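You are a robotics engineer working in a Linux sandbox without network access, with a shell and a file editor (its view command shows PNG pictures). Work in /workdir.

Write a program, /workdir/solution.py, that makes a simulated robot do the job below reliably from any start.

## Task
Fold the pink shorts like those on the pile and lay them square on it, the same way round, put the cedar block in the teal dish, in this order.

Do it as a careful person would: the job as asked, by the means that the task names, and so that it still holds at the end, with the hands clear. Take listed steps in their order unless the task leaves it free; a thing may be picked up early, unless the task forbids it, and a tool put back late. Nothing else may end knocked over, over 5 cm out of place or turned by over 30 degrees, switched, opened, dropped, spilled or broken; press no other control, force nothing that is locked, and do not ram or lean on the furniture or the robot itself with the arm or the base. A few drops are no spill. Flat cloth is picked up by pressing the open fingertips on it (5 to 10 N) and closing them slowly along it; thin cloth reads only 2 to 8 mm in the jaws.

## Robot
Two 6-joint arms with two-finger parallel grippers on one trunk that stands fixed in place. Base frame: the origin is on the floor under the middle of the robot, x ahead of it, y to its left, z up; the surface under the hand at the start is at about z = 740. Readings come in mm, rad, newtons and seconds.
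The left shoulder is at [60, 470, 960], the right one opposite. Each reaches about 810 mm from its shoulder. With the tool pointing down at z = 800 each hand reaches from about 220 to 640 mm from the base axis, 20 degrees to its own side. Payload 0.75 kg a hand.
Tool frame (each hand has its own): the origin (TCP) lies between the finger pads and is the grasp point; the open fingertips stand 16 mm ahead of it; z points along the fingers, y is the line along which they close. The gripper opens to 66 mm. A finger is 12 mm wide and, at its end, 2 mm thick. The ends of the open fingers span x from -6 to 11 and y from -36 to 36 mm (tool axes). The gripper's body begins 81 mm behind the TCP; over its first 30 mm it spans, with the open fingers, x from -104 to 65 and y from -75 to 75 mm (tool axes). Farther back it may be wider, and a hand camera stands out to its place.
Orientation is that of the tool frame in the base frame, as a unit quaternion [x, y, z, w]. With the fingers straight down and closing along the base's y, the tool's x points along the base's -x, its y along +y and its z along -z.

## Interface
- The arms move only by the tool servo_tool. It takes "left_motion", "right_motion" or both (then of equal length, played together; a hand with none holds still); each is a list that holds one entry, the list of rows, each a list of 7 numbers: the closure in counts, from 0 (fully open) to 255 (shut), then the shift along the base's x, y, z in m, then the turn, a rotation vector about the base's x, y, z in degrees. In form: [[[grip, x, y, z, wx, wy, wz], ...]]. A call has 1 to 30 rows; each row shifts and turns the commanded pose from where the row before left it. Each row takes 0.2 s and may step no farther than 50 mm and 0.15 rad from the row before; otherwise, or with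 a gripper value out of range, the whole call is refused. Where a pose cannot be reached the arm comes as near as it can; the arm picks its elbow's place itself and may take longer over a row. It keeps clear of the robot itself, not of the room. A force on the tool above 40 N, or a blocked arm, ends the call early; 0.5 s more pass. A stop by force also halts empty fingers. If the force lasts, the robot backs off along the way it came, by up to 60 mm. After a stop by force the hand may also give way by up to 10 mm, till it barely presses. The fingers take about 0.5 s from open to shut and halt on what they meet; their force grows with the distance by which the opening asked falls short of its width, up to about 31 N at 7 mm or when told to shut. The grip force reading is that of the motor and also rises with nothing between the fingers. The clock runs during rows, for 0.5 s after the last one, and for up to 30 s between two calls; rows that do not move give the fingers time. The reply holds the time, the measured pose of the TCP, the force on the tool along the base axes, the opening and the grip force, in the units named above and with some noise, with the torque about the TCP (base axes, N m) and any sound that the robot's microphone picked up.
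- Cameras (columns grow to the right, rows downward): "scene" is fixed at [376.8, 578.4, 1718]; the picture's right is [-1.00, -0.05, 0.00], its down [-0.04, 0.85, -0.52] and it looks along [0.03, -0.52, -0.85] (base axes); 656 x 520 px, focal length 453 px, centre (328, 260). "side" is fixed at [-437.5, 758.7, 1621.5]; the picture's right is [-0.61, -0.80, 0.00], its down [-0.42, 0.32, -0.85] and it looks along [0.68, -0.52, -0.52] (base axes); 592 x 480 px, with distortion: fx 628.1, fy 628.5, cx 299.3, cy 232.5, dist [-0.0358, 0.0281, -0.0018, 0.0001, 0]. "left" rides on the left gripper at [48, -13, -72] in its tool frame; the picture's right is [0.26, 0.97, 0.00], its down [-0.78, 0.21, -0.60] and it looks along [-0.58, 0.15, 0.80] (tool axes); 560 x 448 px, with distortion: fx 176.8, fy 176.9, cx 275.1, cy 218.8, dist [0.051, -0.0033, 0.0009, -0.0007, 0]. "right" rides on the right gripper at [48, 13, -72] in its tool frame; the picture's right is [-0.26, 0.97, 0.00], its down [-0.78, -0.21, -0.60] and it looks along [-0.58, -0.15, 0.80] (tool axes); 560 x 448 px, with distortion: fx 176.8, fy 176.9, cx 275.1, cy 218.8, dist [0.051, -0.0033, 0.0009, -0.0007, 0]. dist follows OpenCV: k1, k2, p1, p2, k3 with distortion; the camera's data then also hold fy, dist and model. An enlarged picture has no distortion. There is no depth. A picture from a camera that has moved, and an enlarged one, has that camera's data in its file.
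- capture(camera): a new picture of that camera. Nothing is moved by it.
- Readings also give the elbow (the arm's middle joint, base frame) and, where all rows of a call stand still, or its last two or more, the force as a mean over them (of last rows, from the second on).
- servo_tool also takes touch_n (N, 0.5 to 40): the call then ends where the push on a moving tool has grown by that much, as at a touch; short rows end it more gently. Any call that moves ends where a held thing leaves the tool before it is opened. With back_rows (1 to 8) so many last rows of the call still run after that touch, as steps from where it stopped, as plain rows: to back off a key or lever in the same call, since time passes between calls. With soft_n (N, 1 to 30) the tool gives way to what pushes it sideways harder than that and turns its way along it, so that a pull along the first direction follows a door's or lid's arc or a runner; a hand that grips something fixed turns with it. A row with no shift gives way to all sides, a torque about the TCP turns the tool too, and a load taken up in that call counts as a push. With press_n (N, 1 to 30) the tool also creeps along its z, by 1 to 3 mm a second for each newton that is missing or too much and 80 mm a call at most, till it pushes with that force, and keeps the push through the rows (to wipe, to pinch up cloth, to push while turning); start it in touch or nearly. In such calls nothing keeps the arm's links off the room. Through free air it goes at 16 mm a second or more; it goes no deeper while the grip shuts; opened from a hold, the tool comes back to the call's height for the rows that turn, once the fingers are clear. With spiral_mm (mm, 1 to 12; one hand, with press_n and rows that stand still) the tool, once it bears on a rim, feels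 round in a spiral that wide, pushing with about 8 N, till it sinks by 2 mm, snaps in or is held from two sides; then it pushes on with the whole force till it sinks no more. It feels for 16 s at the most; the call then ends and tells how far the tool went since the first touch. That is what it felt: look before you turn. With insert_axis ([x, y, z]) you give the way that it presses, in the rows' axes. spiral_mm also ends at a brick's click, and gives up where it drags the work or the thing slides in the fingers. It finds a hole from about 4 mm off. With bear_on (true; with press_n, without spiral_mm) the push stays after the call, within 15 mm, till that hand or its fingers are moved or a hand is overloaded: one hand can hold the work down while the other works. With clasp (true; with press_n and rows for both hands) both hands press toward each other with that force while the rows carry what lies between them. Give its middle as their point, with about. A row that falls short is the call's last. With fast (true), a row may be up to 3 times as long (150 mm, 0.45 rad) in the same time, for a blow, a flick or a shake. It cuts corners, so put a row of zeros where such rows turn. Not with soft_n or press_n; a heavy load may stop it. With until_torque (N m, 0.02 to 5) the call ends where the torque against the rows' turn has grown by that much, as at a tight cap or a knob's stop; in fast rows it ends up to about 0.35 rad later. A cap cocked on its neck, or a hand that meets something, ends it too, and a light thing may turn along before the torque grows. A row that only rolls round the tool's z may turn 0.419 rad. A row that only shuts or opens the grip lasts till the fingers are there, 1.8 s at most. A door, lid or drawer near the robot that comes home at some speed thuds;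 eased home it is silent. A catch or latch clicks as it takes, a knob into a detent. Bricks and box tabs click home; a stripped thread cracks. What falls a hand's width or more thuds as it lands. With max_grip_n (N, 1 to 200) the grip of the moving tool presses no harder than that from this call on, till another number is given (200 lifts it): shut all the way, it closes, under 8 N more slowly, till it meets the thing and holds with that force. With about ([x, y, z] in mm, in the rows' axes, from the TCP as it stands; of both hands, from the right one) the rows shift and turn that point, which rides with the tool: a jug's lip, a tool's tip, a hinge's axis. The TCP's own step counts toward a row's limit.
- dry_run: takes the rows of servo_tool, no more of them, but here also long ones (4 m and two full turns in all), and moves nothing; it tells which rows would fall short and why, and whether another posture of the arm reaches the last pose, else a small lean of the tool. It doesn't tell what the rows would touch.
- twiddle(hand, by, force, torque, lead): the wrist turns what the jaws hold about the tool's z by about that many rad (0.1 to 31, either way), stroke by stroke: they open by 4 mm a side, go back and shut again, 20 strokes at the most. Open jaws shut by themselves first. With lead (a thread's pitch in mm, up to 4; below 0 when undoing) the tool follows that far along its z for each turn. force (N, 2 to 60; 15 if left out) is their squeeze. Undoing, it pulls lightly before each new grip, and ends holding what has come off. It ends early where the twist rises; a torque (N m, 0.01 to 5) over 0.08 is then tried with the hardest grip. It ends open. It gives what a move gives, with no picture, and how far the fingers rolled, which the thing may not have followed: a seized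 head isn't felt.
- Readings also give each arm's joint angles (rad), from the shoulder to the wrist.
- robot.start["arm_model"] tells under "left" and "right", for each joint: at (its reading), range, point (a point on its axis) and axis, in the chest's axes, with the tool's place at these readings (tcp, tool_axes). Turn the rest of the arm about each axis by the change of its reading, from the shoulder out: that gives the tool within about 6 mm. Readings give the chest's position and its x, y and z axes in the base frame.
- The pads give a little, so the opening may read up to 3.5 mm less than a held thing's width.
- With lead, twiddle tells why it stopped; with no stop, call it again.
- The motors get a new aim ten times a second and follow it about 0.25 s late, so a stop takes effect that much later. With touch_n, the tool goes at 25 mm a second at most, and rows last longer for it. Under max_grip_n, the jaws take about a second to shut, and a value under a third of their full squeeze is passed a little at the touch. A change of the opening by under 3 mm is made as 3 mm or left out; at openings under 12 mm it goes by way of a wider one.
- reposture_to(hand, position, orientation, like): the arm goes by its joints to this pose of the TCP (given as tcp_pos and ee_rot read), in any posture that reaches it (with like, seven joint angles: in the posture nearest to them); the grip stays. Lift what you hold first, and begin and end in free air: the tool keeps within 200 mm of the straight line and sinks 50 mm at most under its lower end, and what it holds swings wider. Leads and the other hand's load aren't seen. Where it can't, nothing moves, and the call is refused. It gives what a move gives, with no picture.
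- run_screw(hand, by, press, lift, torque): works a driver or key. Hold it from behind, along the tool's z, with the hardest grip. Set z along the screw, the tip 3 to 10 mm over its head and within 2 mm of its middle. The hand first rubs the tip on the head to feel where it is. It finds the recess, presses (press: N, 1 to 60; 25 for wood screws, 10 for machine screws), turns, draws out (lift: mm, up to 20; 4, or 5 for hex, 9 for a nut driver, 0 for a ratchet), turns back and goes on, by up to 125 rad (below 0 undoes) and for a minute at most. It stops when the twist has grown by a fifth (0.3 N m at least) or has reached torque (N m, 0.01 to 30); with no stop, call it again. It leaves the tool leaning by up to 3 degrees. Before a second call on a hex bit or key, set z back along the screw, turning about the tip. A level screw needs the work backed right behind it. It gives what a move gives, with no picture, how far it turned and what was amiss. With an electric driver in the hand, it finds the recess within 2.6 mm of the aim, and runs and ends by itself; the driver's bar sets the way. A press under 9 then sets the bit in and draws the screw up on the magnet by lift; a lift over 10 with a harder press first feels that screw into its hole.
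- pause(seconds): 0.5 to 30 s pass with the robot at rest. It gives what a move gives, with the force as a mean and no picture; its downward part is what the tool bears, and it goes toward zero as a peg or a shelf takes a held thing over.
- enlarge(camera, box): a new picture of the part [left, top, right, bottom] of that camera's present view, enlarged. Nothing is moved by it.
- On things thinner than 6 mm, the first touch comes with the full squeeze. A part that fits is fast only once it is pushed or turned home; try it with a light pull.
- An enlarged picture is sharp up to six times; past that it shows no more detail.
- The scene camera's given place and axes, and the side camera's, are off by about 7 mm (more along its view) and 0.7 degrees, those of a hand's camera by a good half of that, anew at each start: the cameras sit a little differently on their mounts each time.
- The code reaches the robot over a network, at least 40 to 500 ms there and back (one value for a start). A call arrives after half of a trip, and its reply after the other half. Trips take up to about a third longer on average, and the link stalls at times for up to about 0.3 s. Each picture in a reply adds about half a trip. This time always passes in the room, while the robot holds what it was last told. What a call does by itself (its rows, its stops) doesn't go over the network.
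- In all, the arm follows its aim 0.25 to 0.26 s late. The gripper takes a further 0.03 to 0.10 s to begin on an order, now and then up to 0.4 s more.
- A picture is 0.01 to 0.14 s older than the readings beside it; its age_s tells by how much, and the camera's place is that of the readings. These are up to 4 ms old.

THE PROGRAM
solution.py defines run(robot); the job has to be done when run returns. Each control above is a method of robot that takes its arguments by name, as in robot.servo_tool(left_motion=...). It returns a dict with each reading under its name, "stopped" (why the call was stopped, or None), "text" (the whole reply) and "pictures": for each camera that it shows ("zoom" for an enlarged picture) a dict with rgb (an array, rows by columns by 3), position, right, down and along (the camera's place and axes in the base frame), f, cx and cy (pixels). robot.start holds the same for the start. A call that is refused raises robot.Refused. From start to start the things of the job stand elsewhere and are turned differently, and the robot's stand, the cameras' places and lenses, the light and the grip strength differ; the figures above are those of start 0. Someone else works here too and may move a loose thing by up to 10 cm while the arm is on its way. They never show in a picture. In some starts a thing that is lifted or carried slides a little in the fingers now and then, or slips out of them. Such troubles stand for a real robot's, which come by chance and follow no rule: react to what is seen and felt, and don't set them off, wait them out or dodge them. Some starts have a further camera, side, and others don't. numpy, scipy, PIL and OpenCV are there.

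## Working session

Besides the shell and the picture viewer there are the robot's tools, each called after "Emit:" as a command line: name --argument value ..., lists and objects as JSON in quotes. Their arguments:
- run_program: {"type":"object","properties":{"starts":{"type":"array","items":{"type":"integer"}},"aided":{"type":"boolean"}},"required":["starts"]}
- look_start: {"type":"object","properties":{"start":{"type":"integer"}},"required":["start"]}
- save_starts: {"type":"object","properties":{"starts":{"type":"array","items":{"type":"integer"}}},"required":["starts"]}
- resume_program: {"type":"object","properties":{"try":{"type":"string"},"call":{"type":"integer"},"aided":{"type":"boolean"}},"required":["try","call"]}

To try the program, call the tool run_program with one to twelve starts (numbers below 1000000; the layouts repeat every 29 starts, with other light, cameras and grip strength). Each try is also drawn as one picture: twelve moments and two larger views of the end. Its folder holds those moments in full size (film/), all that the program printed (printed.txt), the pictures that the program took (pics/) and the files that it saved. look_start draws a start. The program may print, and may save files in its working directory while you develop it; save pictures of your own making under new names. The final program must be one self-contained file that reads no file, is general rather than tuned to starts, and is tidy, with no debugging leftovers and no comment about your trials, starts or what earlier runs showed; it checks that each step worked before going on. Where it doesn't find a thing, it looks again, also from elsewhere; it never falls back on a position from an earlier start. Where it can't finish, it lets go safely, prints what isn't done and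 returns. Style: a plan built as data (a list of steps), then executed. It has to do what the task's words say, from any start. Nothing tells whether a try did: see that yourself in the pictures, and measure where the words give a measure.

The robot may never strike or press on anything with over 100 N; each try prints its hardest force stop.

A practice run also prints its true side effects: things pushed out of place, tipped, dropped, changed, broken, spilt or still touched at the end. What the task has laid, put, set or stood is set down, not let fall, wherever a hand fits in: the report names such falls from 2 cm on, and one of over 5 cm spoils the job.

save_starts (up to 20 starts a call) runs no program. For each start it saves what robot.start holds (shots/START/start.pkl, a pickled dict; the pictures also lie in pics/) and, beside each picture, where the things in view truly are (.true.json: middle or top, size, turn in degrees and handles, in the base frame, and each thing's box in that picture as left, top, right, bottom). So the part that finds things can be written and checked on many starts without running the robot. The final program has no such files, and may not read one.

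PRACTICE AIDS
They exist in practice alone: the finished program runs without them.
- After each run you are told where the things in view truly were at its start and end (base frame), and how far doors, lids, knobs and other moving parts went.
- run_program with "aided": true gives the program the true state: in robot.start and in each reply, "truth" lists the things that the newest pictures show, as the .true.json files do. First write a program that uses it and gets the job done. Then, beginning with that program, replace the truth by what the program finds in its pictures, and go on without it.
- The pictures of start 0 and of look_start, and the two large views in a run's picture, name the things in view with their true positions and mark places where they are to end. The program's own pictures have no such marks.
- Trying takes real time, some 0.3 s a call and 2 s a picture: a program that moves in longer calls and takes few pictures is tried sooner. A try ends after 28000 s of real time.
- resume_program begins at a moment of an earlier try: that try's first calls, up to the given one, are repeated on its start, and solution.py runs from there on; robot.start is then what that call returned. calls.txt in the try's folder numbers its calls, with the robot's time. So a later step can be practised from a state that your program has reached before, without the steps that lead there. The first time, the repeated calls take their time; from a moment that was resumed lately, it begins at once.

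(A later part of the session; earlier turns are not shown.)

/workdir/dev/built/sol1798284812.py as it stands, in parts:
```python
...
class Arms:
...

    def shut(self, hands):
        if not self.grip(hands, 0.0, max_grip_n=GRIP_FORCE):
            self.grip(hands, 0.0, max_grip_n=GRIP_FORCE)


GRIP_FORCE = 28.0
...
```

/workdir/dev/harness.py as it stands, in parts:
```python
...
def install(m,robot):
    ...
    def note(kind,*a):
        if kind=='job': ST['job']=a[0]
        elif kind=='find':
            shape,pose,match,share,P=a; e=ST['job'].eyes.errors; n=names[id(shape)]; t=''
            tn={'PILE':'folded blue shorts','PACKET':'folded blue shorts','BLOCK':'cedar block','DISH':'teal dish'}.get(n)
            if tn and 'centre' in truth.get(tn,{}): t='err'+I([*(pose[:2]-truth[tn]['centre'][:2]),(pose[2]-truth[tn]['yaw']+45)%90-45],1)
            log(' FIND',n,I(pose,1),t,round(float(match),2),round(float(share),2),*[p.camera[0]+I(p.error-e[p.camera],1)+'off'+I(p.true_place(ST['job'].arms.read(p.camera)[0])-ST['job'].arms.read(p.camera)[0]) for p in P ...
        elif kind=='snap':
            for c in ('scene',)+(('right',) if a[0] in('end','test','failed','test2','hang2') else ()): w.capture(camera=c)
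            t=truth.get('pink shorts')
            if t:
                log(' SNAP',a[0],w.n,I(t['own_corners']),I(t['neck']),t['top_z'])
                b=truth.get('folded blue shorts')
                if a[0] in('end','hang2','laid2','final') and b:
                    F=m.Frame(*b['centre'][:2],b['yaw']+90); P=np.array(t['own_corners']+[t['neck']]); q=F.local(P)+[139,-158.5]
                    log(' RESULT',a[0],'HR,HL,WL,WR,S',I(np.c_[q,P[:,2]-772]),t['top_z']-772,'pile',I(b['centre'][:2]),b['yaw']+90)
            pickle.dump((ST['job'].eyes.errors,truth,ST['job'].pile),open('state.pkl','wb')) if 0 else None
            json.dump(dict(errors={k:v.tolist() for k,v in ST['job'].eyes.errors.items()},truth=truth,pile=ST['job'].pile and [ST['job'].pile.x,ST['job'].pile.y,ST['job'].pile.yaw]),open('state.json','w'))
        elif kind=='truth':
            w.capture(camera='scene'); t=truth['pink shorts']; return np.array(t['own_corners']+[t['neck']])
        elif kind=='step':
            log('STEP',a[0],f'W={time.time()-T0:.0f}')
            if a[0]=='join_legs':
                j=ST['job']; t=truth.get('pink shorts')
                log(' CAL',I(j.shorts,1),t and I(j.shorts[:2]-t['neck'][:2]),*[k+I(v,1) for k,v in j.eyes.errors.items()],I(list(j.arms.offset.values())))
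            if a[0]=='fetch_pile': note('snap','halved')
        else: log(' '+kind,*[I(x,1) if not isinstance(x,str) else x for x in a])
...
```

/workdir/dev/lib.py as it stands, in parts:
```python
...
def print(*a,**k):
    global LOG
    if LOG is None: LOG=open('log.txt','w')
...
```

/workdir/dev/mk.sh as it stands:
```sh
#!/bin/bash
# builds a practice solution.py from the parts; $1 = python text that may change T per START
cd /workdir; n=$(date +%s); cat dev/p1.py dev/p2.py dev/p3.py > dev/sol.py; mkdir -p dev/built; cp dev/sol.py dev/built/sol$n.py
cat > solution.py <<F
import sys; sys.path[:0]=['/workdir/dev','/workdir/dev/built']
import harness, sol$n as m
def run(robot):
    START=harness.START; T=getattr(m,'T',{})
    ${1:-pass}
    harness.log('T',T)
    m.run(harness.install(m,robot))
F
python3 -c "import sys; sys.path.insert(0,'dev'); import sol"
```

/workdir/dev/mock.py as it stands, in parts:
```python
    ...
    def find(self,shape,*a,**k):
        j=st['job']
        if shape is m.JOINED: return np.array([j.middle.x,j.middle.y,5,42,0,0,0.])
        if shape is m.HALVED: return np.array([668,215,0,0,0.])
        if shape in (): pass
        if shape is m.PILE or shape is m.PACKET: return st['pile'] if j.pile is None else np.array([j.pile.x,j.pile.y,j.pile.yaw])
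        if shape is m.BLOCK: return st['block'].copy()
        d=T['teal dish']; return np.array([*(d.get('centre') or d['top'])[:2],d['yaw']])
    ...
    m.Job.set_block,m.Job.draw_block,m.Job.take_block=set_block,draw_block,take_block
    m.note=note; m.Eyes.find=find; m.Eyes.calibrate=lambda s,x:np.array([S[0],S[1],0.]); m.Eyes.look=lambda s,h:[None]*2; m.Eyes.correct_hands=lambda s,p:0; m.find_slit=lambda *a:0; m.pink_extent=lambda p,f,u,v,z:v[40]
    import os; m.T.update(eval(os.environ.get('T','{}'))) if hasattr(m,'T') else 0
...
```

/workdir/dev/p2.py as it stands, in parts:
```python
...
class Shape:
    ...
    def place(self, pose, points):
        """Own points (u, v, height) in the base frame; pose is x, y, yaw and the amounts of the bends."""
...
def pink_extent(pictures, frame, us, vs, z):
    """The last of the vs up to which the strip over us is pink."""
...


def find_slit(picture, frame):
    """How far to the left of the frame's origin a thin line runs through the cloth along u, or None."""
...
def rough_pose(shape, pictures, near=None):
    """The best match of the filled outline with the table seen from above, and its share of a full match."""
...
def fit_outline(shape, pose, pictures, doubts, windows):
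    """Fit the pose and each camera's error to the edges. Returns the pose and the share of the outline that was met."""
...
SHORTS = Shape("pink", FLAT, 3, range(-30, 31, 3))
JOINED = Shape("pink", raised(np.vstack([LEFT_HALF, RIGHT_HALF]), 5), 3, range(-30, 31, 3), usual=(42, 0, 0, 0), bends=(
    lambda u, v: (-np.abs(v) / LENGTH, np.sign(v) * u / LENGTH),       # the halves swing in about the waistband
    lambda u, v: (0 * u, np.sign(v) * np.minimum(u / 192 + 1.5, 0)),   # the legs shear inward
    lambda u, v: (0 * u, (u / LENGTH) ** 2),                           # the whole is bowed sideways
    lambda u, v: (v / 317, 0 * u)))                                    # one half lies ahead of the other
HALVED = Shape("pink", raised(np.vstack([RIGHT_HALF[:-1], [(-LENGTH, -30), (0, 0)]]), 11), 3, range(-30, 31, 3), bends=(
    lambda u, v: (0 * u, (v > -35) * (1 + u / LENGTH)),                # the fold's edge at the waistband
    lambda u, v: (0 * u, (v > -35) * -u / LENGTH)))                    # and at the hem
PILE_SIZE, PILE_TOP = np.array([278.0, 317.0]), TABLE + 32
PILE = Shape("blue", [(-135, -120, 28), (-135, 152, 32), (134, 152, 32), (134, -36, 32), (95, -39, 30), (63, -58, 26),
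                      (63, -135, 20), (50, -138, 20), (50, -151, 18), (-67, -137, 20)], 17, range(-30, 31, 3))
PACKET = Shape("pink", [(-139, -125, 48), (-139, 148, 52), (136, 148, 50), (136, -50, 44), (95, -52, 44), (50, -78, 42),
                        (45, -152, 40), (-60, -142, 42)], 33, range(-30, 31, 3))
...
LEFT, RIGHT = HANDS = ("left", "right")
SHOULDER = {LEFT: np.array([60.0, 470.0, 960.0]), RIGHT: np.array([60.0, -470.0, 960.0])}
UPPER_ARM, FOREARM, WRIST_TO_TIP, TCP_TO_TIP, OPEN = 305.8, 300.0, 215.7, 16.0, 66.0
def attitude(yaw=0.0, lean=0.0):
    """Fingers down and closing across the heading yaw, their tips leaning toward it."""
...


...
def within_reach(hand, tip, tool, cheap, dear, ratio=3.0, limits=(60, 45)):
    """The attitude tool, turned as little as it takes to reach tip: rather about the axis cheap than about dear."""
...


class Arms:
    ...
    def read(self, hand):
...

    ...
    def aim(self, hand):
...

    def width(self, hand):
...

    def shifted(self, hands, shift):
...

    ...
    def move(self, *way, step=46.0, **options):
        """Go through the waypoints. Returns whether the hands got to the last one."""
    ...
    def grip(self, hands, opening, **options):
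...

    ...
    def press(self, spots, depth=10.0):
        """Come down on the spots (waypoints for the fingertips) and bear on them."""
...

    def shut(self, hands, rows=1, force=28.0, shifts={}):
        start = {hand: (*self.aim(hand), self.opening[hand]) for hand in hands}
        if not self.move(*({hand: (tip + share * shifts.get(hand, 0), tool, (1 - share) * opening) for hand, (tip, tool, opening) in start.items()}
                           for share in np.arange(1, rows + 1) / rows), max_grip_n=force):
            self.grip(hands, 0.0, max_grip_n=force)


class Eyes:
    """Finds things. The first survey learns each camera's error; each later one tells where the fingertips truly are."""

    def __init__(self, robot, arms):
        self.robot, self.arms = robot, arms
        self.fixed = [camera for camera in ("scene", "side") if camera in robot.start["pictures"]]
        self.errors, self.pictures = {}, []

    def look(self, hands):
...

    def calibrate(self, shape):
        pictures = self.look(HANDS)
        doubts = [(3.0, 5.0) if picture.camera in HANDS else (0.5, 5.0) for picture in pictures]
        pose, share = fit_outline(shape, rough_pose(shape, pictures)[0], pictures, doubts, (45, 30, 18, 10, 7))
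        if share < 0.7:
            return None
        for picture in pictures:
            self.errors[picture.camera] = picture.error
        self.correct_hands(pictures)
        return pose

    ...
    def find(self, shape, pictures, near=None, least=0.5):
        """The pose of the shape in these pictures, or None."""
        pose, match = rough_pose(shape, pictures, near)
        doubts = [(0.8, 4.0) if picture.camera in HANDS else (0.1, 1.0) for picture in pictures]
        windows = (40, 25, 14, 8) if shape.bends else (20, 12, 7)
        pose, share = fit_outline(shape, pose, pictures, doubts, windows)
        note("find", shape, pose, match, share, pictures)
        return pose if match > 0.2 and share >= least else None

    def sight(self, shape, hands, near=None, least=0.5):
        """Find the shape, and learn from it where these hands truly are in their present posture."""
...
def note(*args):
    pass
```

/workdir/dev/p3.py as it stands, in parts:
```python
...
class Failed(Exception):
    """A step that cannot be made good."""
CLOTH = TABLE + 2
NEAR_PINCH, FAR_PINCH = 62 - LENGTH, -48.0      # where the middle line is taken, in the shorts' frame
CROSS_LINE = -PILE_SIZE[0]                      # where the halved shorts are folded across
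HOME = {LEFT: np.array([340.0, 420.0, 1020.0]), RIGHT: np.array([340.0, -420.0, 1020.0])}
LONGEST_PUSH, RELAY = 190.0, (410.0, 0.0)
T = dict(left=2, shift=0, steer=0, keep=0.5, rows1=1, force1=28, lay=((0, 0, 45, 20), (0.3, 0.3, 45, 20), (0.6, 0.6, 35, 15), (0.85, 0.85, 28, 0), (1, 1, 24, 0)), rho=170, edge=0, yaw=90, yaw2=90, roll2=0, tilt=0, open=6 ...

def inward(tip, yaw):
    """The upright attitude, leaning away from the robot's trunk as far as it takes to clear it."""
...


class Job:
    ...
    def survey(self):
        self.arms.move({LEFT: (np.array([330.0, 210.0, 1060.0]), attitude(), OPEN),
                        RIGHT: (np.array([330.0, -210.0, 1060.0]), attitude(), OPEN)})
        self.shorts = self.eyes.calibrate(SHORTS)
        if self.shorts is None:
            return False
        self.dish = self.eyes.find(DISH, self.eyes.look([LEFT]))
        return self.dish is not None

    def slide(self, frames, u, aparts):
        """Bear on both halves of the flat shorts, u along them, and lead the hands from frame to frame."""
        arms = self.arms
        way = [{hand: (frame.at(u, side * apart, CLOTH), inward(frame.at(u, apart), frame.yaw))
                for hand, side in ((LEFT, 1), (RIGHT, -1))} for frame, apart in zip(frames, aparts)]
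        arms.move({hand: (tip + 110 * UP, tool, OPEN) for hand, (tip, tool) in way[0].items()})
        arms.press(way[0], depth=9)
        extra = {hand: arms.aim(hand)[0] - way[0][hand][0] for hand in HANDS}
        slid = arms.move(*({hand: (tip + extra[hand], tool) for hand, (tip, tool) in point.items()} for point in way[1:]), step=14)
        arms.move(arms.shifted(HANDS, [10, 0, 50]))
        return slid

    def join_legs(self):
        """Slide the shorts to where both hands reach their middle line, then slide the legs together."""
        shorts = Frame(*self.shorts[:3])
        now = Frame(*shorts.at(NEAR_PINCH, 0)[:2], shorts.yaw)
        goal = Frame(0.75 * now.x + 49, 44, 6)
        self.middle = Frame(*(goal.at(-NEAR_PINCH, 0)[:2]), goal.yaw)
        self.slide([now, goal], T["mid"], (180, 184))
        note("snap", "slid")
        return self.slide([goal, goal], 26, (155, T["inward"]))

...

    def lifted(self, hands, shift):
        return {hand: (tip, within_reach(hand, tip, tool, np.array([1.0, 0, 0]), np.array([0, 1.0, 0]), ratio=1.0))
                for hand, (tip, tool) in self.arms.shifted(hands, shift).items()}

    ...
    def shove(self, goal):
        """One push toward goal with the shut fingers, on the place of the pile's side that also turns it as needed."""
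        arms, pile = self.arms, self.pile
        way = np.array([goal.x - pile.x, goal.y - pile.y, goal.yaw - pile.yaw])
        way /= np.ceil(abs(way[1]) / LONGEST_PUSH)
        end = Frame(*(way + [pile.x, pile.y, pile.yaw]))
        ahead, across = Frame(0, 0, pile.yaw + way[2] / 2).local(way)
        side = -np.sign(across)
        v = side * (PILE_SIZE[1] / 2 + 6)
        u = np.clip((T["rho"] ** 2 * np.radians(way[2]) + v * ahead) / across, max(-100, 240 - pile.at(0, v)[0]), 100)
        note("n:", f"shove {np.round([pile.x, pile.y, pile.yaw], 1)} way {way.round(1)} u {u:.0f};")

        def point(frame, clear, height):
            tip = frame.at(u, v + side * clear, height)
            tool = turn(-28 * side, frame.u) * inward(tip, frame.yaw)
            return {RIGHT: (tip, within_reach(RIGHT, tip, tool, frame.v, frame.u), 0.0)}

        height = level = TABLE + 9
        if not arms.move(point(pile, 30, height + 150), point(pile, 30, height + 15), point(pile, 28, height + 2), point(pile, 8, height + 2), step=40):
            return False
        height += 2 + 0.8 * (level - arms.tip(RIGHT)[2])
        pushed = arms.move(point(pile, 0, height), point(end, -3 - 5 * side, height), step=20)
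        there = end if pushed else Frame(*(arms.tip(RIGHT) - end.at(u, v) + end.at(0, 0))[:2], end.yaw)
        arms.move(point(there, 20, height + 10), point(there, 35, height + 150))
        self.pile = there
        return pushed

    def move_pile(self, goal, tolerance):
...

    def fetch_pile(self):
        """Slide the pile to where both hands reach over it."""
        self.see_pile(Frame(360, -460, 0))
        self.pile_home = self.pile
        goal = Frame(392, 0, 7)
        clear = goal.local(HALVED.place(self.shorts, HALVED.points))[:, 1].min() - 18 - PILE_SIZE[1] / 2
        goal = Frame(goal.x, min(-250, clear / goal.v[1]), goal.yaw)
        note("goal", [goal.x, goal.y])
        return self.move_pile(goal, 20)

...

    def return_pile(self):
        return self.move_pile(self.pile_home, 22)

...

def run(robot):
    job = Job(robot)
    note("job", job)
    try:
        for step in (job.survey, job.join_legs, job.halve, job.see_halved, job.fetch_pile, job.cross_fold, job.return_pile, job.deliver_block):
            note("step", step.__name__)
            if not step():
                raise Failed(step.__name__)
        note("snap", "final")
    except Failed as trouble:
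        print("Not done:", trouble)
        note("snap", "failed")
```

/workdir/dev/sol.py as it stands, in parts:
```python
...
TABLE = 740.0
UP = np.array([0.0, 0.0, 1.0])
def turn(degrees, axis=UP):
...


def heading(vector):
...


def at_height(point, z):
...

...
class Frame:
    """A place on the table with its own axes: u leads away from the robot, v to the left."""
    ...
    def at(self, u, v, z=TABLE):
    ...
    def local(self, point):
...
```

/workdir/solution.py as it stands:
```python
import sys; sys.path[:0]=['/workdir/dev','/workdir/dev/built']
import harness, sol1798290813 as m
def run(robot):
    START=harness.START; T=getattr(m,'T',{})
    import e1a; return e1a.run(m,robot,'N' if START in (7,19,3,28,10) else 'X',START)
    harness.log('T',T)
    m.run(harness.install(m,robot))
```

```bash
cd /workdir; grep -A22 "STEP return_pile" runs/019_start10/log.txt | cut -c1-200; grep -h " shove:61[36]" runs/019_start*/log.txt | awk '{print $2,$4,$5,$6}' | tr '\n' ';' | sed 's/shove://g' | cut -c1-4200; grep -B6 -A2 "force on the tool" runs/019_start5/log.txt runs/019_start26/log.txt | cut -c20-210
```

```text
STEP return_pile W=867
 n: shove [ 394.8 -249.7    5.5] way [   6.7 -149.7   -0.5] u 9;
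96 shove:613 t=122.4 r[389,-76,753] e[1,1,2] F[-4,-6,2] w=0.0 g=9.2 a[-1.3,-0.7,0.3] tilt=-29.2 
97 shove:616 t=124.8 r[392,-237,748] e[-5,5,0] F[8,12,-7] w=0.0 g=9.9 a[-1.4,0.2,1.0] tilt=-29.4 
98 shove:618 t=126.5 r[394,-200,892] e[0,0,-5] F[2,1,-5] w=0.0 g=10.2 a[-2.2,0.5,0.7] tilt=-30.2 
99 see_pile:587 t=128.3 r[397,-397,1078] e[5,3,-2] F[2,0,-4] w=66.0 g=0.0 a[-1.6,0.5,-0.1] tilt=-1.6 
 FIND PACKET [429.0,-407.2,1.0] err[18.0,-11.2,-7.0] 0.83 0.76 r[-0.1,-0.8,0.6,-0.8,4.5,-7.4]off[2,-1,5]
 n: shove [ 418.9 -396.3    2.8] way [ -10.7 -152.8    1.7] u 17;
103 shove:613 t=133.3 r[424,-224,746] e[-3,-1,-5] F[11,10,-8] w=0.3 g=0.2 a[-1.7,0.2,0.4] tilt=-29.7 
104 shove:616 t=135.9 r[409,-385,755] e[-3,7,2] F[9,6,-8] w=0.0 g=0.0 a[-0.9,0.3,0.7] tilt=-28.9 
105 shove:618 t=137.6 r[409,-349,901] e[1,0,-3] F[1,0,-5] w=0.3 g=0.0 a[-1.6,0.6,0.6] tilt=-29.6 
106 see_pile:587 t=139.3 r[399,-548,1085] e[1,2,5] F[-9,2,-6] w=65.4 g=0.1 a[-0.9,-0.6,-0.5] tilt=-0.9 
 FIND PACKET [420.0,-563.6,1.4] err[21.0,-15.6,-6.6] 0.82 0.66 r[0.2,-0.8,0.6,-0.5,2.5,-6.5]off[1,0,2]
STEP deliver_block W=965
110 deliver_block:787 t=141.7 l[339,418,1023] e[-1,-2,3] F[-7,1,-4] w=66.0 g=0.1 a[0.8,0.1,-1.0] tilt=0.8 
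111 look_for:706 t=143.1 r[468,-397,1024] e[-2,3,4] F[-10,-2,-3] w=65.4 g=0.0 a[-1.0,0.0,0.0] tilt=-1.0 
 FIND BLOCK [612.4,-549.7,-39.3] err[-2.6,1.3,-0.3] 0.66 1.0 r[0.2,-0.1,0.1,-0.2,-0.9,-0.3]off[2,1,-5]
115 take_block:756 t=145.5 r[469,-397,1024] e[-1,3,4] F[-10,-2,-4] w=65.4 g=0.1 a[-0.9,-0.1,-0.1] tilt=-0.9 
116 hover:730 t=147.3 r[596,-535,853] e[-4,5,3] F[-11,1,0] w=65.4 g=0.1 a[-0.9,1.0,-0.1] tilt=-1.3 
 FIND BLOCK [611.4,-551.2,-40.0] err[-3.6,-0.2,-1.0] 0.73 0.92 r[0.0,0.0,0.0,0.2,0.1,-1.4]off[4,-1,-2]
120 take_block:764 t=149.9 r[612,-548,790] e[-1,5,10] F[3,1,5] w=65.4 g=0.1 a[-1.1,0.2,-0.1] tilt=-0.9 
121 take_block:766 t=151.3 r[612,-550,746] e[-2,6,6] F[-6,1,4] w=65.4 g=0.0 a[-1.1,0.5,0.0] tilt=-1.2 
122 take_block:767 t=152.7 r[613,-552,745] e[-1,5,5] F[-1,0,3] w=35.1 g=24.9 a[-1.4,0.2,-0.1] tilt=-1.2 
613 r[239,-581,752] e[-1,1,1] F[4,-5,-3];616 r[346,-430,748] e[-6,-1,-1] F[-6,0,0];613 r[444,-82,743] e[2,-7,-8] F[-3,-5,0];616 r[405,-258,749] e[-4,-1,-7] F[12,10,-7];613 r[414,-717,741] e[-6,4,-10] F[11,-11,-7];616 r[410,-571,757] e[-5,-5,-1] F[9,-9,-5];613 r[428,-584,750] e[-2,2,-1] F[6,-4,-2];616 r[419,-417,747] e[-4,-3,-3] F[4,-2,-7];613 r[389,-76,753] e[1,1,2] F[-4,-6,2];616 r[392,-237,748] e[-5,5,0] F[8,12,-7];613 r[424,-224,746] e[-3,-1,-5] F[11,10,-8];616 r[409,-385,755] e[-3,7,2] F[9,6,-8];613 r[392,-712,748] e[-5,10,-3] F[11,-11,-7];616 r[391,-562,752] e[-5,5,0] F[8,-7,-8];613 r[405,-569,753] e[-4,9,2] F[8,-5,-4];616 r[407,-414,750] e[-2,2,2] F[10,-4,-7];613 r[289,-632,755] e[2,6,4] F[6,-7,-6];616 r[327,-444,753] e[-1,1,6] F[6,-5,-5];613 r[420,-96,754] e[2,3,3] F[2,3,1];616 r[373,-282,748] e[-1,6,1] F[6,9,-7];613 r[366,-712,746] e[-4,3,-5] F[6,-8,-5];616 r[392,-571,748] e[-7,-2,-5] F[8,-7,-7];613 r[396,-582,750] e[-3,-1,-1] F[4,-4,-1];616 r[417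,-429,745] e[-8,-3,-5] F[0,-2,-4];613 r[422,-95,755] e[3,1,4] F[2,3,1];616 r[420,-244,743] e[-5,6,-3] F[10,12,-7];613 r[437,-233,748] e[-2,0,-3] F[9,10,-6];616 r[440,-384,750] e[-4,7,-2] F[10,8,-8];613 r[431,-657,745] e[-6,2,-6] F[10,-9,-5];616 r[432,-538,749] e[-5,0,-5] F[9,-7,-6];613 r[435,-539,753] e[-3,2,2] F[4,-2,0];616 r[432,-432,751] e[0,-8,3] F[6,-6,2];613 r[401,-98,745] e[1,-3,-6] F[-9,-15,4];616 r[408,-217,738] e[-5,3,-15] F[10,12,-9];613 r[423,-202,738] e[-5,1,-13] F[10,13,-5];616 r[430,-326,748] e[-5,3,-12] F[10,10,-7];613 r[413,-641,750] e[-3,3,-1] F[6,-5,-2];616 r[420,-527,748] e[-6,-2,-3] F[9,-6,-7];613 r[423,-542,752] e[-3,2,1] F[4,-3,0];616 r[428,-417,745] e[-5,-5,-4] F[5,-2,-5];613 r[401,-90,753] e[-1,-1,2] F[1,-1,2];616 r[406,-202,743] e[-11,8,-4] F[9,15,-3];613 r[426,-199,744] e[-7,5,-7] F[11,14,-7];616 r[440,-313,747] e[-10,2,-8] F[11,10,-9];613 r[319,-589,754] e[-2,1,3] F[5,-5,-3];616 r[378,-424,752] e[-5,-2,5] F[-7,-2,5];613 r[434,-89,752] e[-2,-3,1] F[0,-2,2];616 r[404,-262,742] e[-6,0,-7] F[11,11,-12];613 r[424,-581,750] e[-3,1,-1] F[5,-4,-1];616 r[430,-426,746] e[-3,-5,-4] F[8,-4,-3];613 r[399,-92,749] e[3,-4,-2] F[4,6,-1];616 r[414,-251,743] e[-7,2,-8] F[9,12,-1];613 r[305,-673,750] e[-3,0,-1] F[4,-6,-4];616 r[352,-547,750] e[-5,0,-1] F[8,-7,-7];613 r[337,-564,755] e[0,0,4] F[5,-4,-1];616 r[382,-429,749] e[-5,-3,3] F[-8,-1,5];613 r[430,-100,753] e[-1,-5,2] F[-11,-18,4];616 r[422,-227,744] e[-8,4,-4] F[11,13,-5];613 r[421,-218,745] e[-4,-3,-6] F[9,10,-6];616 r[417,-349,750] e[-4,4,-4] F[10,10,-7];613 r[243,-586,753] e[2,1,2] F[5,-5,-4];616 r[342,-423,747] e[-8,0,-1] F[-3,-1,-4];613 r[421,-76,745] e[0,-4,-6] F[7,10,-2];616 r[398,-257,746] e[-1,-1,-8] F[11,12,-7];613 r[355,-615,752] e[-2,4,1] F[5,-4,-4];616 r[368,-518,748] e[-3,-2,0] F[9,-6,-6];613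 r[354,-537,755] e[0,1,4] F[5,-2,0];616 r[371,-421,747] e[-3,-1,0] F[5,-2,-6];613 r[400,-96,751] e[-1,-4,0] F[-10,-17,3];616 r[390,-284,746] e[-5,2,-4] F[9,10,-8];
.txt- FIND BLOCK [650.4,-388.2,78.9] err[-8.6,4.8,-0.1] 0.78 1.0 r[-0.1,-0.1,-0.0,-0.5,0.3,-0.5]off[0,5,-1]
.txt-100 take_block:756 t=152.0 r[468,-399,1017] e[-2,1,-3] F[-10,-2,-3] w=66.1 g=0.1 a[0.3,0.3,0.2] tilt=0.3 
.txt-101 hover:730 t=155.2 r[644,-407,845] e[-2,2,-5] F[-22,2,0] w=66.1 g=0.1 a[0.5,1.1,-0.3] tilt=1.1 
.txt- FIND BLOCK [652.5,-391.5,78.3] err[-6.5,1.5,-0.7] 0.66 0.94 r[-0.1,0.4,0.2,3.4,0.9,-0.2]off[-9,4,0]
.txt-105 take_block:764 t=159.2 r[651,-388,782] e[-2,0,2] F[4,0,4] w=66.1 g=0.1 a[0.3,0.7,0.1] tilt=0.7 
.txt-106 take_block:766 t=160.6 r[650,-388,745] e[-5,0,1] F[-27,-1,13] w=66.1 g=0.2 a[0.6,1.3,-0.0] tilt=1.4 
.txt:107 take_block:767 t=161.7 r[654,-391,746] e[-1,-3,2] F[18,-1,0] w=53.6 g=0.2 a[0.7,0.2,-0.5] tilt=0.3 !! stopped in row 1 (right hand): the force on the tool passed its limit at 40 N (t
.txt-108 deliver_block:796 t=162.9 r[647,-389,779] e[-7,2,-17] F[1,0,-6] w=0.0 g=16.6 a[0.2,2.6,0.1] tilt=2.9 
.txt-109 deliver_block:801 t=165.2 r[488,-160,787] e[-7,4,-8] F[10,7,-6] w=0.0 g=16.7 a[-1.0,1.6,0.5] tilt=0.1 

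g.txt-121 take_block:766 t=149.1 r[639,-450,744] e[-1,-1,-3] F[-7,-1,7] w=65.6 g=0.1 a[-0.4,0.5,-0.5] tilt=0.1 
g.txt-122 take_block:767 t=150.1 r[642,-451,744] e[1,-2,-3] F[-14,1,6] w=35.0 g=27.1 a[-0.3,0.0,-0.5] tilt=-0.2 
g.txt-123 deliver_block:796 t=151.1 r[633,-448,770] e[-8,1,-26] F[2,1,-7] w=35.0 g=26.7 a[0.2,2.5,-0.5] tilt=2.1 
g.txt-124 deliver_block:801 t=152.8 r[611,-274,778] e[-5,1,-17] F[-7,-3,-1] w=35.0 g=26.6 a[-0.9,1.8,0.0] tilt=-0.3 
g.txt-125 set_block:777 t=155.1 r[411,-3,772] e[-1,-3,-8] F[-9,-15,2] w=35.0 g=27.2 a[-1.1,0.9,0.2] tilt=-1.3 
g.txt-126 set_block:778 t=156.5 r[415,0,743] e[2,-2,2] F[-8,-12,13] w=34.9 g=27.0 a[-0.9,0.4,-0.4] tilt=-0.9 
g.txt:127 set_block:779 t=157.4 r[416,-2,744] e[3,-4,3] F[7,12,3] w=52.9 g=0.1 a[-1.5,0.3,0.5] tilt=-1.5 !! stopped in row 1 (right hand): the force on the tool passed its limit at 40 N (t
g.txt-128 set_block:780 t=158.6 r[407,-4,827] e[1,-3,-15] F[2,3,-6] w=53.9 g=0.1 a[-1.0,0.5,-0.8] tilt=-2.6 
g.txt-129 deliver_block:787 t=161.9 r[345,-414,1024] e[5,6,4] F[0,0,-5] w=65.9 g=0.0 a[1.1,0.9,-0.9] tilt=1.1 
```

```bash
cd /workdir; cp dev/p3.py dev/p3_019.py; python3 - <<'EOF'
s=open('dev/p3.py').read()
a=s.index('    def join_legs(self):'); b=s.index('    def lifted(self')
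new='''    def see_flat(self):
        self.arms.move(SURVEY)
        self.shorts = self.eyes.sight(SHORTS, HANDS)
        return self.shorts is not None

    def centre_shorts(self):
        """Slide the shorts to where both hands reach their middle line."""
        shorts = Frame(*self.shorts[:3])
        now = Frame(*shorts.at(NEAR_PINCH, 0)[:2], shorts.yaw)
        return self.slide([now, Frame(0.75 * now.x + 49, 44, 6)], T["mid"], [(180, 180), (184, 184)]) and self.see_flat()

    def join_legs(self):
        """Slide the legs inward till their inner edges meet."""
        shorts = Frame(*self.shorts[:3])
        near = Frame(*shorts.at(NEAR_PINCH, 0)[:2], shorts.yaw)
        gaps = np.array([side * pink_extent(self.eyes.pictures, near, np.arange(-10, 11, 5), side * np.arange(130, -20, -1.5), TABLE + 4)
                         for side in (1, -1)])
        note("n:", f"gaps {gaps};")
        return self.slide([near, near], 26, [gaps + 128, (T["inward"],) * 2])

    def middle_spots(self, near, far):
        line = Frame(near[0], near[1], heading(far - near))
        far_tool = within_reach(LEFT, far, attitude(line.yaw), line.v, UP, ratio=1.7, limits=(46, 18))
        return {RIGHT: (near, inward(near, line.yaw)), LEFT: (far, far_tool)}

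    def leg_edges(self, pictures, line):
        return np.array([side * pink_extent(pictures, line, np.arange(-15, 80, 5), side * np.arange(120, 370, 2), TABLE + 6)
                         for side in (1, -1)])

    def take_middle(self):
        """Pinch the middle line at both ends, and raise the near end to see that both legs come with it."""
        arms, shorts = self.arms, Frame(*self.shorts[:3])
        spots = self.middle_spots(shorts.at(NEAR_PINCH, 0, CLOTH), shorts.at(FAR_PINCH, 0, CLOTH))
        arms.move({LEFT: (spots[LEFT][0] + [-70, 60, 150], spots[LEFT][1]),
                   RIGHT: (spots[RIGHT][0] + [15, -25, 130], spots[RIGHT][1])})
        pose = self.eyes.sight(JOINED, HANDS)
        if pose is None:
            raise Failed("the shorts are not to be seen with their legs together")
        seam = JOINED.place(pose, [(u, 0, 2) for u in np.arange(FAR_PINCH, -150, -3)])
        far = seam[np.argmax(np.linalg.norm((seam - SHOULDER[LEFT])[:, :2], axis=1) < 702)]
        near = JOINED.place(pose, (NEAR_PINCH, 0, 2))
        line = Frame(near[0], near[1], heading(far - near))
        slit = find_slit(self.eyes.pictures[1], line) or 0.0
        near = line.at(max(0, 228 - near[0]), slit, CLOTH)
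        self.line = line = Frame(near[0], near[1], line.yaw)
        edges = self.leg_edges(self.eyes.pictures, line)
        self.spots = self.middle_spots(near + (T["bias"] + T.pop("spoil", 0)) * line.v, far - 3 * line.v)
        arms.press(self.spots, T["depth1"])
        note("snap", "pressed")
        arms.shut(HANDS)
        self.span = np.linalg.norm(arms.tip(LEFT) - arms.tip(RIGHT)) + T["taut"]
        arms.move(self.carry(at_height(near + [15, 0, 0], 850), at_height(far, 772)), step=25)
        self.drawn_in = edges - self.leg_edges(self.eyes.look(HANDS), line)
        note("n:", f"retreat {self.drawn_in};")
        note("snap", "test")
        return self.drawn_in.min() >= T["least"] and arms.width(RIGHT) > 2.0 and arms.width(LEFT) > 1.0

    def spread_legs(self):
        """Lay down what was pinched, toward the leg that stayed behind, and slide the legs apart again."""
        arms, line = self.arms, self.line
        side = 1 if self.drawn_in[0] < self.drawn_in[1] else -1
        near, far = (self.spots[hand] for hand in (RIGHT, LEFT))
        arms.move({RIGHT: (near[0] + 20 * side * line.v + 10 * UP, near[1]), LEFT: (far[0] - 8 * UP, far[1])}, step=25)
        arms.move({RIGHT: (*arms.aim(RIGHT), 24.0), LEFT: (*arms.aim(LEFT), OPEN)})
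        arms.move({RIGHT: (near[0] + 65 * side * line.v + 14 * UP, near[1])}, step=20)
        arms.move(self.lifted(HANDS, [0, 0, 120]))
        self.slide([line, line], 26, [(115, 115), 115 + np.clip(self.drawn_in, 0, 60) + T["spread"]])
        note("snap", "spread")
        return self.see_flat()

    def carry(self, near, far, left_roll=0.0, right_roll=0.0):
        """The waypoint that holds the middle line taut from near toward far."""
        near, far = np.array(near, float), np.array(far, float)
        far = near + self.span * (far - near) / np.linalg.norm(far - near)
        now = Frame(0, 0, heading(far - near))
        return {hand: (tip, within_reach(hand, tip, turn(-roll, now.u) * turn(now.yaw - self.line.yaw) * self.spots[hand][1], now.u, now.v))
                for hand, tip, roll in ((LEFT, far, left_roll), (RIGHT, near, right_roll))}

    def halve(self):
        """Lift till the halves hang together, and lay them down sideways."""
        arms, carry = self.arms, self.carry
        near, far = (self.spots[hand][0] for hand in (RIGHT, LEFT))
        start = np.array([(255, -200, 1003), (565, -85, 940)], float)
        end = np.array([(255, 178, TABLE + 14), (620, min(205, self.dish[1] - 110), TABLE + 14)], float)
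        arms.move(carry(at_height(near + [20, 0, 0], 920), at_height(far, 880)),
                  carry(at_height(near + [25, 0, 0], 1045), at_height(far, 975), 22),
                  carry(*(start + [0, 0, 35]), 45, 20), step=35)
        note("snap", "hang")
        if min(arms.width(hand) for hand in HANDS) < 1.0:
            raise Failed("dropped")
        arms.move(*(carry(*(start + share * (end - start)), left, right) for share, left, right in
                    ((0, 45, 20), (0.3, 45, 20), (0.6, 35, 15), (0.85, 28, 0), (1, 24, 0))), step=44)
        arms.grip(HANDS, T["open1"])
        if T["iron1"]:
            arms.move(carry(*(end + [[0, T["iron1"], 2], [0, 0.7 * T["iron1"], 6]]), 24, 0), step=20)
            arms.move(self.lifted(HANDS, [0, -15, 110]))
        else:
            arms.move(self.lifted(HANDS, [0, 12, 12]), self.lifted(HANDS, [0, 0, 110]))
        return True

'''
s=s[:a]+new+s[b:]
s=s.replace('''        way = [{hand: (frame.at(u, side * apart, CLOTH), inward(frame.at(u, apart), frame.yaw))
                for hand, side in ((LEFT, 1), (RIGHT, -1))} for frame, apart in zip(frames, aparts)]''','''        way = [{hand: (frame.at(u, v, CLOTH), inward(frame.at(u, abs(v)), frame.yaw))
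                for hand, v in ((LEFT, left), (RIGHT, -right))} for frame, (left, right) in zip(frames, aparts)]''')
s=s.replace('''        self.arms.move({LEFT: (np.array([330.0, 210.0, 1060.0]), attitude(), OPEN),
                        RIGHT: (np.array([330.0, -210.0, 1060.0]), attitude(), OPEN)})
        self.shorts = self.eyes.calibrate''','''        self.arms.move(SURVEY)
        self.shorts = self.eyes.calibrate''')
s=s.replace('LONGEST_PUSH, RELAY =','SURVEY = {LEFT: (np.array([330.0, 210.0, 1060.0]), attitude(), OPEN), RIGHT: (np.array([330.0, -210.0, 1060.0]), attitude(), OPEN)}\nLONGEST_PUSH, RELAY =')
a=s.index('T = dict('); b=s.index('\n',a)
s=s[:a]+'T = dict(left=2, shift=6, keep=0.5, rho=170, depth=10, depth1=15, mid=180, inward=110, bias=-3, taut=2, outer=240, phi=3, taut2=-3, least=13, spread=55, open1=22, iron1=45, first=36, far=325, iron2=15, open2=26, pitch=45, last=4, low=22)'+s[b:]
s=s.replace('''        height = level = TABLE + 9''','''        height = level = TABLE + 7''').replace("height += 2 + 0.8 * (level","height += 2 + 0.4 * (level")
a=s.index('        goal = Frame(392, 0, 7)'); b=s.index('    def return_pile')
new='''        goal = Frame(412, 0, 11)
        clear = goal.local(HALVED.place(self.shorts, HALVED.points))[:, 1].min() - 14 - PILE_SIZE[1] / 2
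        goal = Frame(goal.x, min(-200, clear / goal.v[1]), goal.yaw)
        note("goal", [goal.x, goal.y])
        return self.move_pile(goal, 16)

    def cross_fold(self):
        """Take the halved shorts at the cross line, lift till both ends hang, and lay them on the pile."""
        arms, shorts, pile = self.arms, Frame(*self.shorts[:3]), self.pile

        def tools(frame, tips, pitch=0.0):
            tilt = turn(-pitch, frame.v)
            return {hand: (tip, within_reach(hand, tip, tilt * tool, frame.v, tilt.apply(frame.u), ratio=1.5)) for hand, tool, tip in
                    zip(HANDS, (attitude(frame.yaw - 90, 36), attitude(frame.yaw + 90)), tips)}

        arms.move(tools(pile, [pile.at(0, 190, 930), pile.at(0, -60, 930)]))
        pose = self.eyes.sight(PILE, HANDS, near=(pile.x, pile.y, 40))
        if pose is None:
            raise Failed("the pile is not to be seen")
        self.pile = pile = Frame(*pose)
        over_pile = dict(arms.offset)
        arms.move(tools(shorts, [shorts.at(CROSS_LINE, 30, 900), shorts.at(CROSS_LINE, -230, 900)]))
        self.shorts = self.eyes.sight(HALVED, HANDS)
        if self.shorts is None:
            raise Failed("the halved shorts are not to be seen")
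        shorts = Frame(*self.shorts[:3])
        edge_top, edge_mid = shorts.local(HALVED.place(self.shorts, [(0, 0, 0), (CROSS_LINE, -17, 0)]))[:, 1]
        line = Frame(*shorts.at(CROSS_LINE + T["shift"] + 140 * np.radians(T["phi"]), 0)[:2], shorts.yaw - T["phi"])
        inner, outer = edge_mid - 42, -T["outer"]
        spots = tools(line, line.at(np.zeros(2), np.array([inner, outer]), CLOTH))
        spots[RIGHT] = (spots[RIGHT][0], within_reach(RIGHT, spots[RIGHT][0], attitude(line.yaw + 90), line.u, line.v, ratio=9))
        arms.press(spots, T["depth"])
        note("snap", "pressed2")
        ridge = 29 + (OPEN - T["first"]) / 2
        if T["first"] < OPEN:
            down, up = arms.shifted(HANDS, 0), arms.shifted(HANDS, 42 * UP)
            arms.move(*({hand: (*point[hand], opening) for hand in HANDS} for point, opening in
                        ((down, T["first"]), (up, T["first"]), (up, OPEN), (down, OPEN))), step=22)
        arms.shut(HANDS)
        if min(arms.width(hand) for hand in HANDS) < 1.0:
            raise Failed("empty")
        taken = np.array([line.local(arms.tip(hand))[1] for hand in HANDS]) + np.array([0.5, -0.5]) * T["taut2"]
        left_edge = (PILE_SIZE[1] - max(edge_top, edge_mid)) / 2 + T['left']

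        def over(ahead, height, pitch):
            frame = Frame(*pile.at(ahead - PILE_SIZE[0] / 2, 0)[:2], pile.yaw - T["phi"] * T["keep"])
            return tools(frame, frame.at(np.zeros(2), left_edge + taken, PILE_TOP + height), pitch)

        arms.move(tools(line, line.at(np.zeros(2), taken, 800)), step=25)
        note("snap", "test2")
        arms.move(tools(line, line.at(np.zeros(2), taken, 1090 - ridge), 25), step=35)
        arms.offset.update(over_pile)
        far, pitch, hang, last = T["far"], T["pitch"], PILE_SIZE[0] - ridge, ridge + T["last"]
        arms.move(over(far - 25, hang + 45, pitch), over(far, hang + 20, pitch), step=35)
        note("snap", "hang2")
        arms.move(over(far - 5, hang - 20, pitch), over(0.5 * (far + last), 0.5 * hang, pitch * 0.8),
                  over(last + 20, T["low"] + 12, 15), over(last, T["low"], 10), step=30)
        note("snap", "laid2")
        arms.grip(HANDS, T["open2"])
        arms.move(over(last - ridge - T["iron2"], T["low"] + 2, 0), step=20)
        arms.move({LEFT: arms.shifted([LEFT], [0, 55, 75])[LEFT], RIGHT: arms.shifted([RIGHT], [0, 0, 100])[RIGHT]})
        arms.move({LEFT: (np.array([300.0, 420.0, 1000.0]), attitude(), OPEN),
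                   RIGHT: (np.array([pile.x - 60, pile.y + 10, 1100.0]), attitude(8, -8), OPEN)})
        note("snap", "end")
        pose = self.eyes.sight(PACKET, [RIGHT], near=(pile.x, pile.y, 80), least=0.2)
        if pose is None:
            raise Failed("the folded shorts are not to be seen")
        self.under = Frame(*Frame(*pose[:3]).local([pile.x, pile.y]), pile.yaw - pose[2])
        return True

'''
s=s[:a]+new+s[b:]
a=s.index('def run(robot):')
s=s[:a]+'''def run(robot):
    job = Job(robot)
    note("job", job)
    plan = [(job.survey, []), (job.centre_shorts, []), (job.join_legs, []), (job.take_middle, [job.spread_legs, job.join_legs]),
            (job.halve, []), (job.see_halved, []), (job.fetch_pile, []), (job.cross_fold, []), (job.return_pile, []), (job.deliver_block, [])]
    try:
        for step, remedy in plan[:T.get("steps", 99)]:
            note("step", step.__name__)
            for _ in range(3):
                if step():
                    break
                if not remedy or not all(mend() for mend in remedy):
                    raise Failed(step.__name__)
            else:
                raise Failed(step.__name__)
        note("snap", "final")
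    except Failed as trouble:
        print("Not done:", trouble)
        note("snap", "failed")
'''
open('dev/p3.py','w').write(s)
s=open('dev/p2.py').read()
a=s.index('    def shut(self'); b=s.index('class Eyes')
s=s[:a]+'''    def shut(self, hands):
        return self.grip(hands, 0.0, max_grip_n=28)


'''+s[b:]
s=s.replace('''        pose, share = fit_outline(shape, rough_pose(shape, pictures)[0], pictures, doubts, (45, 30, 18, 10, 7))''','''        pose, share = fit_outline(shape, rough_pose(shape, pictures)[0], pictures, doubts, (45, 30, 18, 10, 7))''')
s=s.replace("windows = (40, 25, 14, 8) if shape.bends else (20, 12, 7)","windows = (40, 25, 14, 8) if shape.colour == \"pink\" else (20, 12, 7)")
open('dev/p2.py','w').write(s)
s=open('dev/mock.py').read()
s=s.replace("if shape is m.JOINED: return np.array([j.middle.x,j.middle.y,5,42,0,0,0.])","if shape is m.SHORTS: return np.array([S[0]-15,85,5.])\n        if shape is m.JOINED: return np.array([S[0]-5,85,5,42,0,0,0.])")
s=s.replace("m.pink_extent=lambda p,f,u,v,z:v[40]","cnt=[0]\n    def pe(p,f,u,v,z):\n        if abs(v[0])>abs(v[-1]): return 27*np.sign(v[0])\n        cnt[0]+=1; return v[80-20*(cnt[0]>6)*((cnt[0]-1)//2%2)]\n    m.pink_extent=pe")
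open('dev/mock.py','w').write(s)
s=open('dev/harness.py').read()
s=s.replace("if a[0]=='join_legs':","if a[0]=='centre_shorts':")
open('dev/harness.py','w').write(s)
EOF
dev/mk.sh; python3 dev/mock.py 33 3 10 23; python3 dev/mock.py v 3 | grep -E "cross_fold|halve|spread"
```

```text
  drawn [ 651. -271.  -57.] [ 591. -291.  -57.]
start 33 time 181
  reach halve 594 left -5 [616.0, 183.0, 784.0] [0.59, -0.35, -0.73]
start 3 time 168
start 10 time 188
start 23 time 189
spread_legs 566 left 5 [606.  78. 747.] z [ 0.59 -0.04 -0.81] y [ 0.07  1.   -0.  ]
spread_legs 566 right 5 [253.  26. 767.] z [-0.26 -0.02 -0.97] y [-0.09  1.   -0.  ]
spread_legs 567 left 1 [606.  78. 747.] z [ 0.59 -0.04 -0.81] y [ 0.07  1.   -0.  ]
spread_legs 567 right 1 [253.  26. 767.] z [-0.26 -0.02 -0.97] y [-0.09  1.   -0.  ]
spread_legs 568 right 3 [257. -19. 771.] z [-0.26 -0.02 -0.97] y [-0.09  1.   -0.  ]
spread_legs 569 left 3 [606.  78. 867.] z [ 0.61 -0.04 -0.79] y [0.07 1.   0.  ]
spread_legs 569 right 3 [257. -19. 891.] z [-0.26 -0.02 -0.97] y [-0.09  1.   -0.  ]
halve 588 left 16 [585. -65. 974.] z [ 0.81 -0.48 -0.35] y [-0.02  0.57 -0.82]
halve 588 right 16 [ 257. -194. 1053.] z [-0.13 -0.4  -0.91] y [-0.33  0.88 -0.34]
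  reach halve 594 left -5 [616.0, 183.0, 784.0] [0.59, -0.35, -0.73]
halve 594 left 15 [617. 213. 765.] z [ 0.58 -0.44 -0.68] y [ 0.07  0.86 -0.5 ]
halve 594 right 15 [259. 168. 766.] z [-0.25  0.6  -0.76] y [-0.11  0.76  0.64]
halve 596 left 1 [617. 213. 765.] z [ 0.58 -0.44 -0.68] y [ 0.07  0.86 -0.5 ]
halve 596 right 1 [259. 168. 766.] z [-0.25  0.6  -0.76] y [-0.11  0.76  0.64]
halve 598 left 3 [617. 243. 771.] z [ 0.6  -0.42 -0.69] y [ 0.12  0.89 -0.43]
halve 598 right 3 [257. 211. 766.] z [-0.12  0.78 -0.62] y [-0.25  0.58  0.78]
halve 599 left 3 [617. 228. 881.] z [ 0.6  -0.42 -0.69] y [ 0.12  0.89 -0.43]
halve 599 right 3 [257. 196. 876.] z [-0.12  0.78 -0.62] y [-0.25  0.58  0.78]
see_halved 609 left 15 [ 370.  230. 1076.] z [ 0.  0. -1.] y [0. 1. 0.]
see_halved 609 right 15 [ 350. -400. 1096.] z [ 0.  0. -1.] y [-0.  1.  0.]
cross_fold 678 left 13 [374. -56. 943.] z [ 0.11 -0.58 -0.81] y [0.98 0.19 0.  ]
cross_fold 678 right 13 [ 423. -310.  946.] z [-0. -0. -1.] y [-0.98 -0.19  0.  ]
cross_fold 684 left 7 [390. 254. 913.] z [ 0.   -0.59 -0.81] y [ 1. -0.  0.]
cross_fold 684 right 7 [389. -15. 916.] z [ 0.03  0.03 -1.  ] y [-1.    0.   -0.03]
cross_fold 694 left 4 [401. 165. 773.] z [-0.03 -0.59 -0.81] y [ 1.   -0.05  0.  ]
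cross_fold 694 right 4 [391. -25. 770.] z [-0.  0. -1.] y [-1.    0.05  0.  ]
cross_fold 694 left 3 [401. 165. 751.] z [-0.03 -0.59 -0.81] y [ 1.   -0.05  0.  ]
cross_fold 694 right 3 [391. -25. 748.] z [-0.  0. -1.] y [-1.    0.05  0.  ]
cross_fold 699 left 6 [401. 165. 751.] z [-0.03 -0.59 -0.81] y [ 1.   -0.05  0.  ]
cross_fold 699 right 6 [391. -25. 748.] z [-0.  0. -1.] y [-1.    0.05  0.  ]
cross_fold 711 left 3 [401. 164. 813.] z [-0.03 -0.59 -0.81] y [ 1.   -0.05  0.  ]
cross_fold 711 right 3 [391. -23. 816.] z [-0.  0. -1.] y [-1.    0.05  0.  ]
cross_fold 713 left 8 [ 395.  164. 1058.] z [ 0.31 -0.6  -0.73] y [ 0.91 -0.05  0.42]
cross_fold 713 right 8 [ 384.  -23. 1060.] z [ 0.45  0.   -0.89] y [-0.89  0.05 -0.45]
cross_fold 716 left 12 [ 566. -107. 1028.] z [ 0.76 -0.64 -0.11] y [0.28 0.17 0.94]
cross_fold 716 right 12 [ 596. -295. 1037.] z [ 0.7   0.12 -0.71] y [-0.7  -0.12 -0.71]
cross_fold 718 left 14 [ 302. -161.  807.] z [ 0.24 -0.56 -0.8 ] y [0.97 0.16 0.17]
cross_fold 718 right 14 [ 333. -346.  810.] z [ 0.17  0.03 -0.98] y [-0.97 -0.16 -0.17]
cross_fold 721 left 1 [ 302. -161.  807.] z [ 0.24 -0.56 -0.8 ] y [0.97 0.16 0.17]
cross_fold 721 right 1 [ 333. -346.  810.] z [ 0.17  0.03 -0.98] y [-0.97 -0.16 -0.17]
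cross_fold 722 left 3 [ 247. -172.  809.] z [ 0.1  -0.58 -0.81] y [0.99 0.17 0.  ]
cross_fold 722 right 3 [ 278. -357.  812.] z [-0. -0. -1.] y [-0.99 -0.17  0.  ]
cross_fold 723 left 3 [ 247. -117.  884.] z [ 0.1  -0.58 -0.81] y [0.99 0.17 0.  ]
cross_fold 723 right 3 [ 278. -357.  912.] z [-0. -0. -1.] y [-0.99 -0.17  0.  ]
cross_fold 724 left 13 [ 300.  420. 1016.] z [ 0.  0. -1.] y [0. 1. 0.]
cross_fold 724 right 13 [ 354. -241. 1116.] z [-0.14 -0.02 -0.99] y [-0.14  0.99  0.  ]
```

```bash
cd /workdir; sed -i 's/T\["low"\] + 2, 0), step=20/T["low"] + 2, -10), step=20/; s/goal = Frame(412, 0, 11)/goal = Frame(420, 0, 11)/' dev/p3.py
dev/mk.sh "
    i=[33,3,7,28,37,26,10,19,23,0,5,21].index(START)
    T.update(steps=9,first=[66,36,16][i%3],far=[325,290][i%2])
    if START in (28,26,0): T.update(spoil=[26,-22][START==26])"; python3 dev/mock.py 33 3 10 23
```

```text
  reach cross_fold 716 left -5 [502.0, -27.0, 1055.0] [0.67, -0.66, -0.34]
  drawn [ 651. -271.  -57.] [ 591. -291.  -57.]
start 33 time 181
  reach halve 594 left -5 [616.0, 183.0, 784.0] [0.59, -0.35, -0.73]
  reach cross_fold 716 left -5 [502.0, -27.0, 1055.0] [0.67, -0.66, -0.34]
start 3 time 168
  reach cross_fold 716 left -5 [502.0, -27.0, 1055.0] [0.67, -0.66, -0.34]
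start 10 time 188
  reach cross_fold 716 left -5 [502.0, -27.0, 1055.0] [0.67, -0.66, -0.34]
start 23 time 190
```

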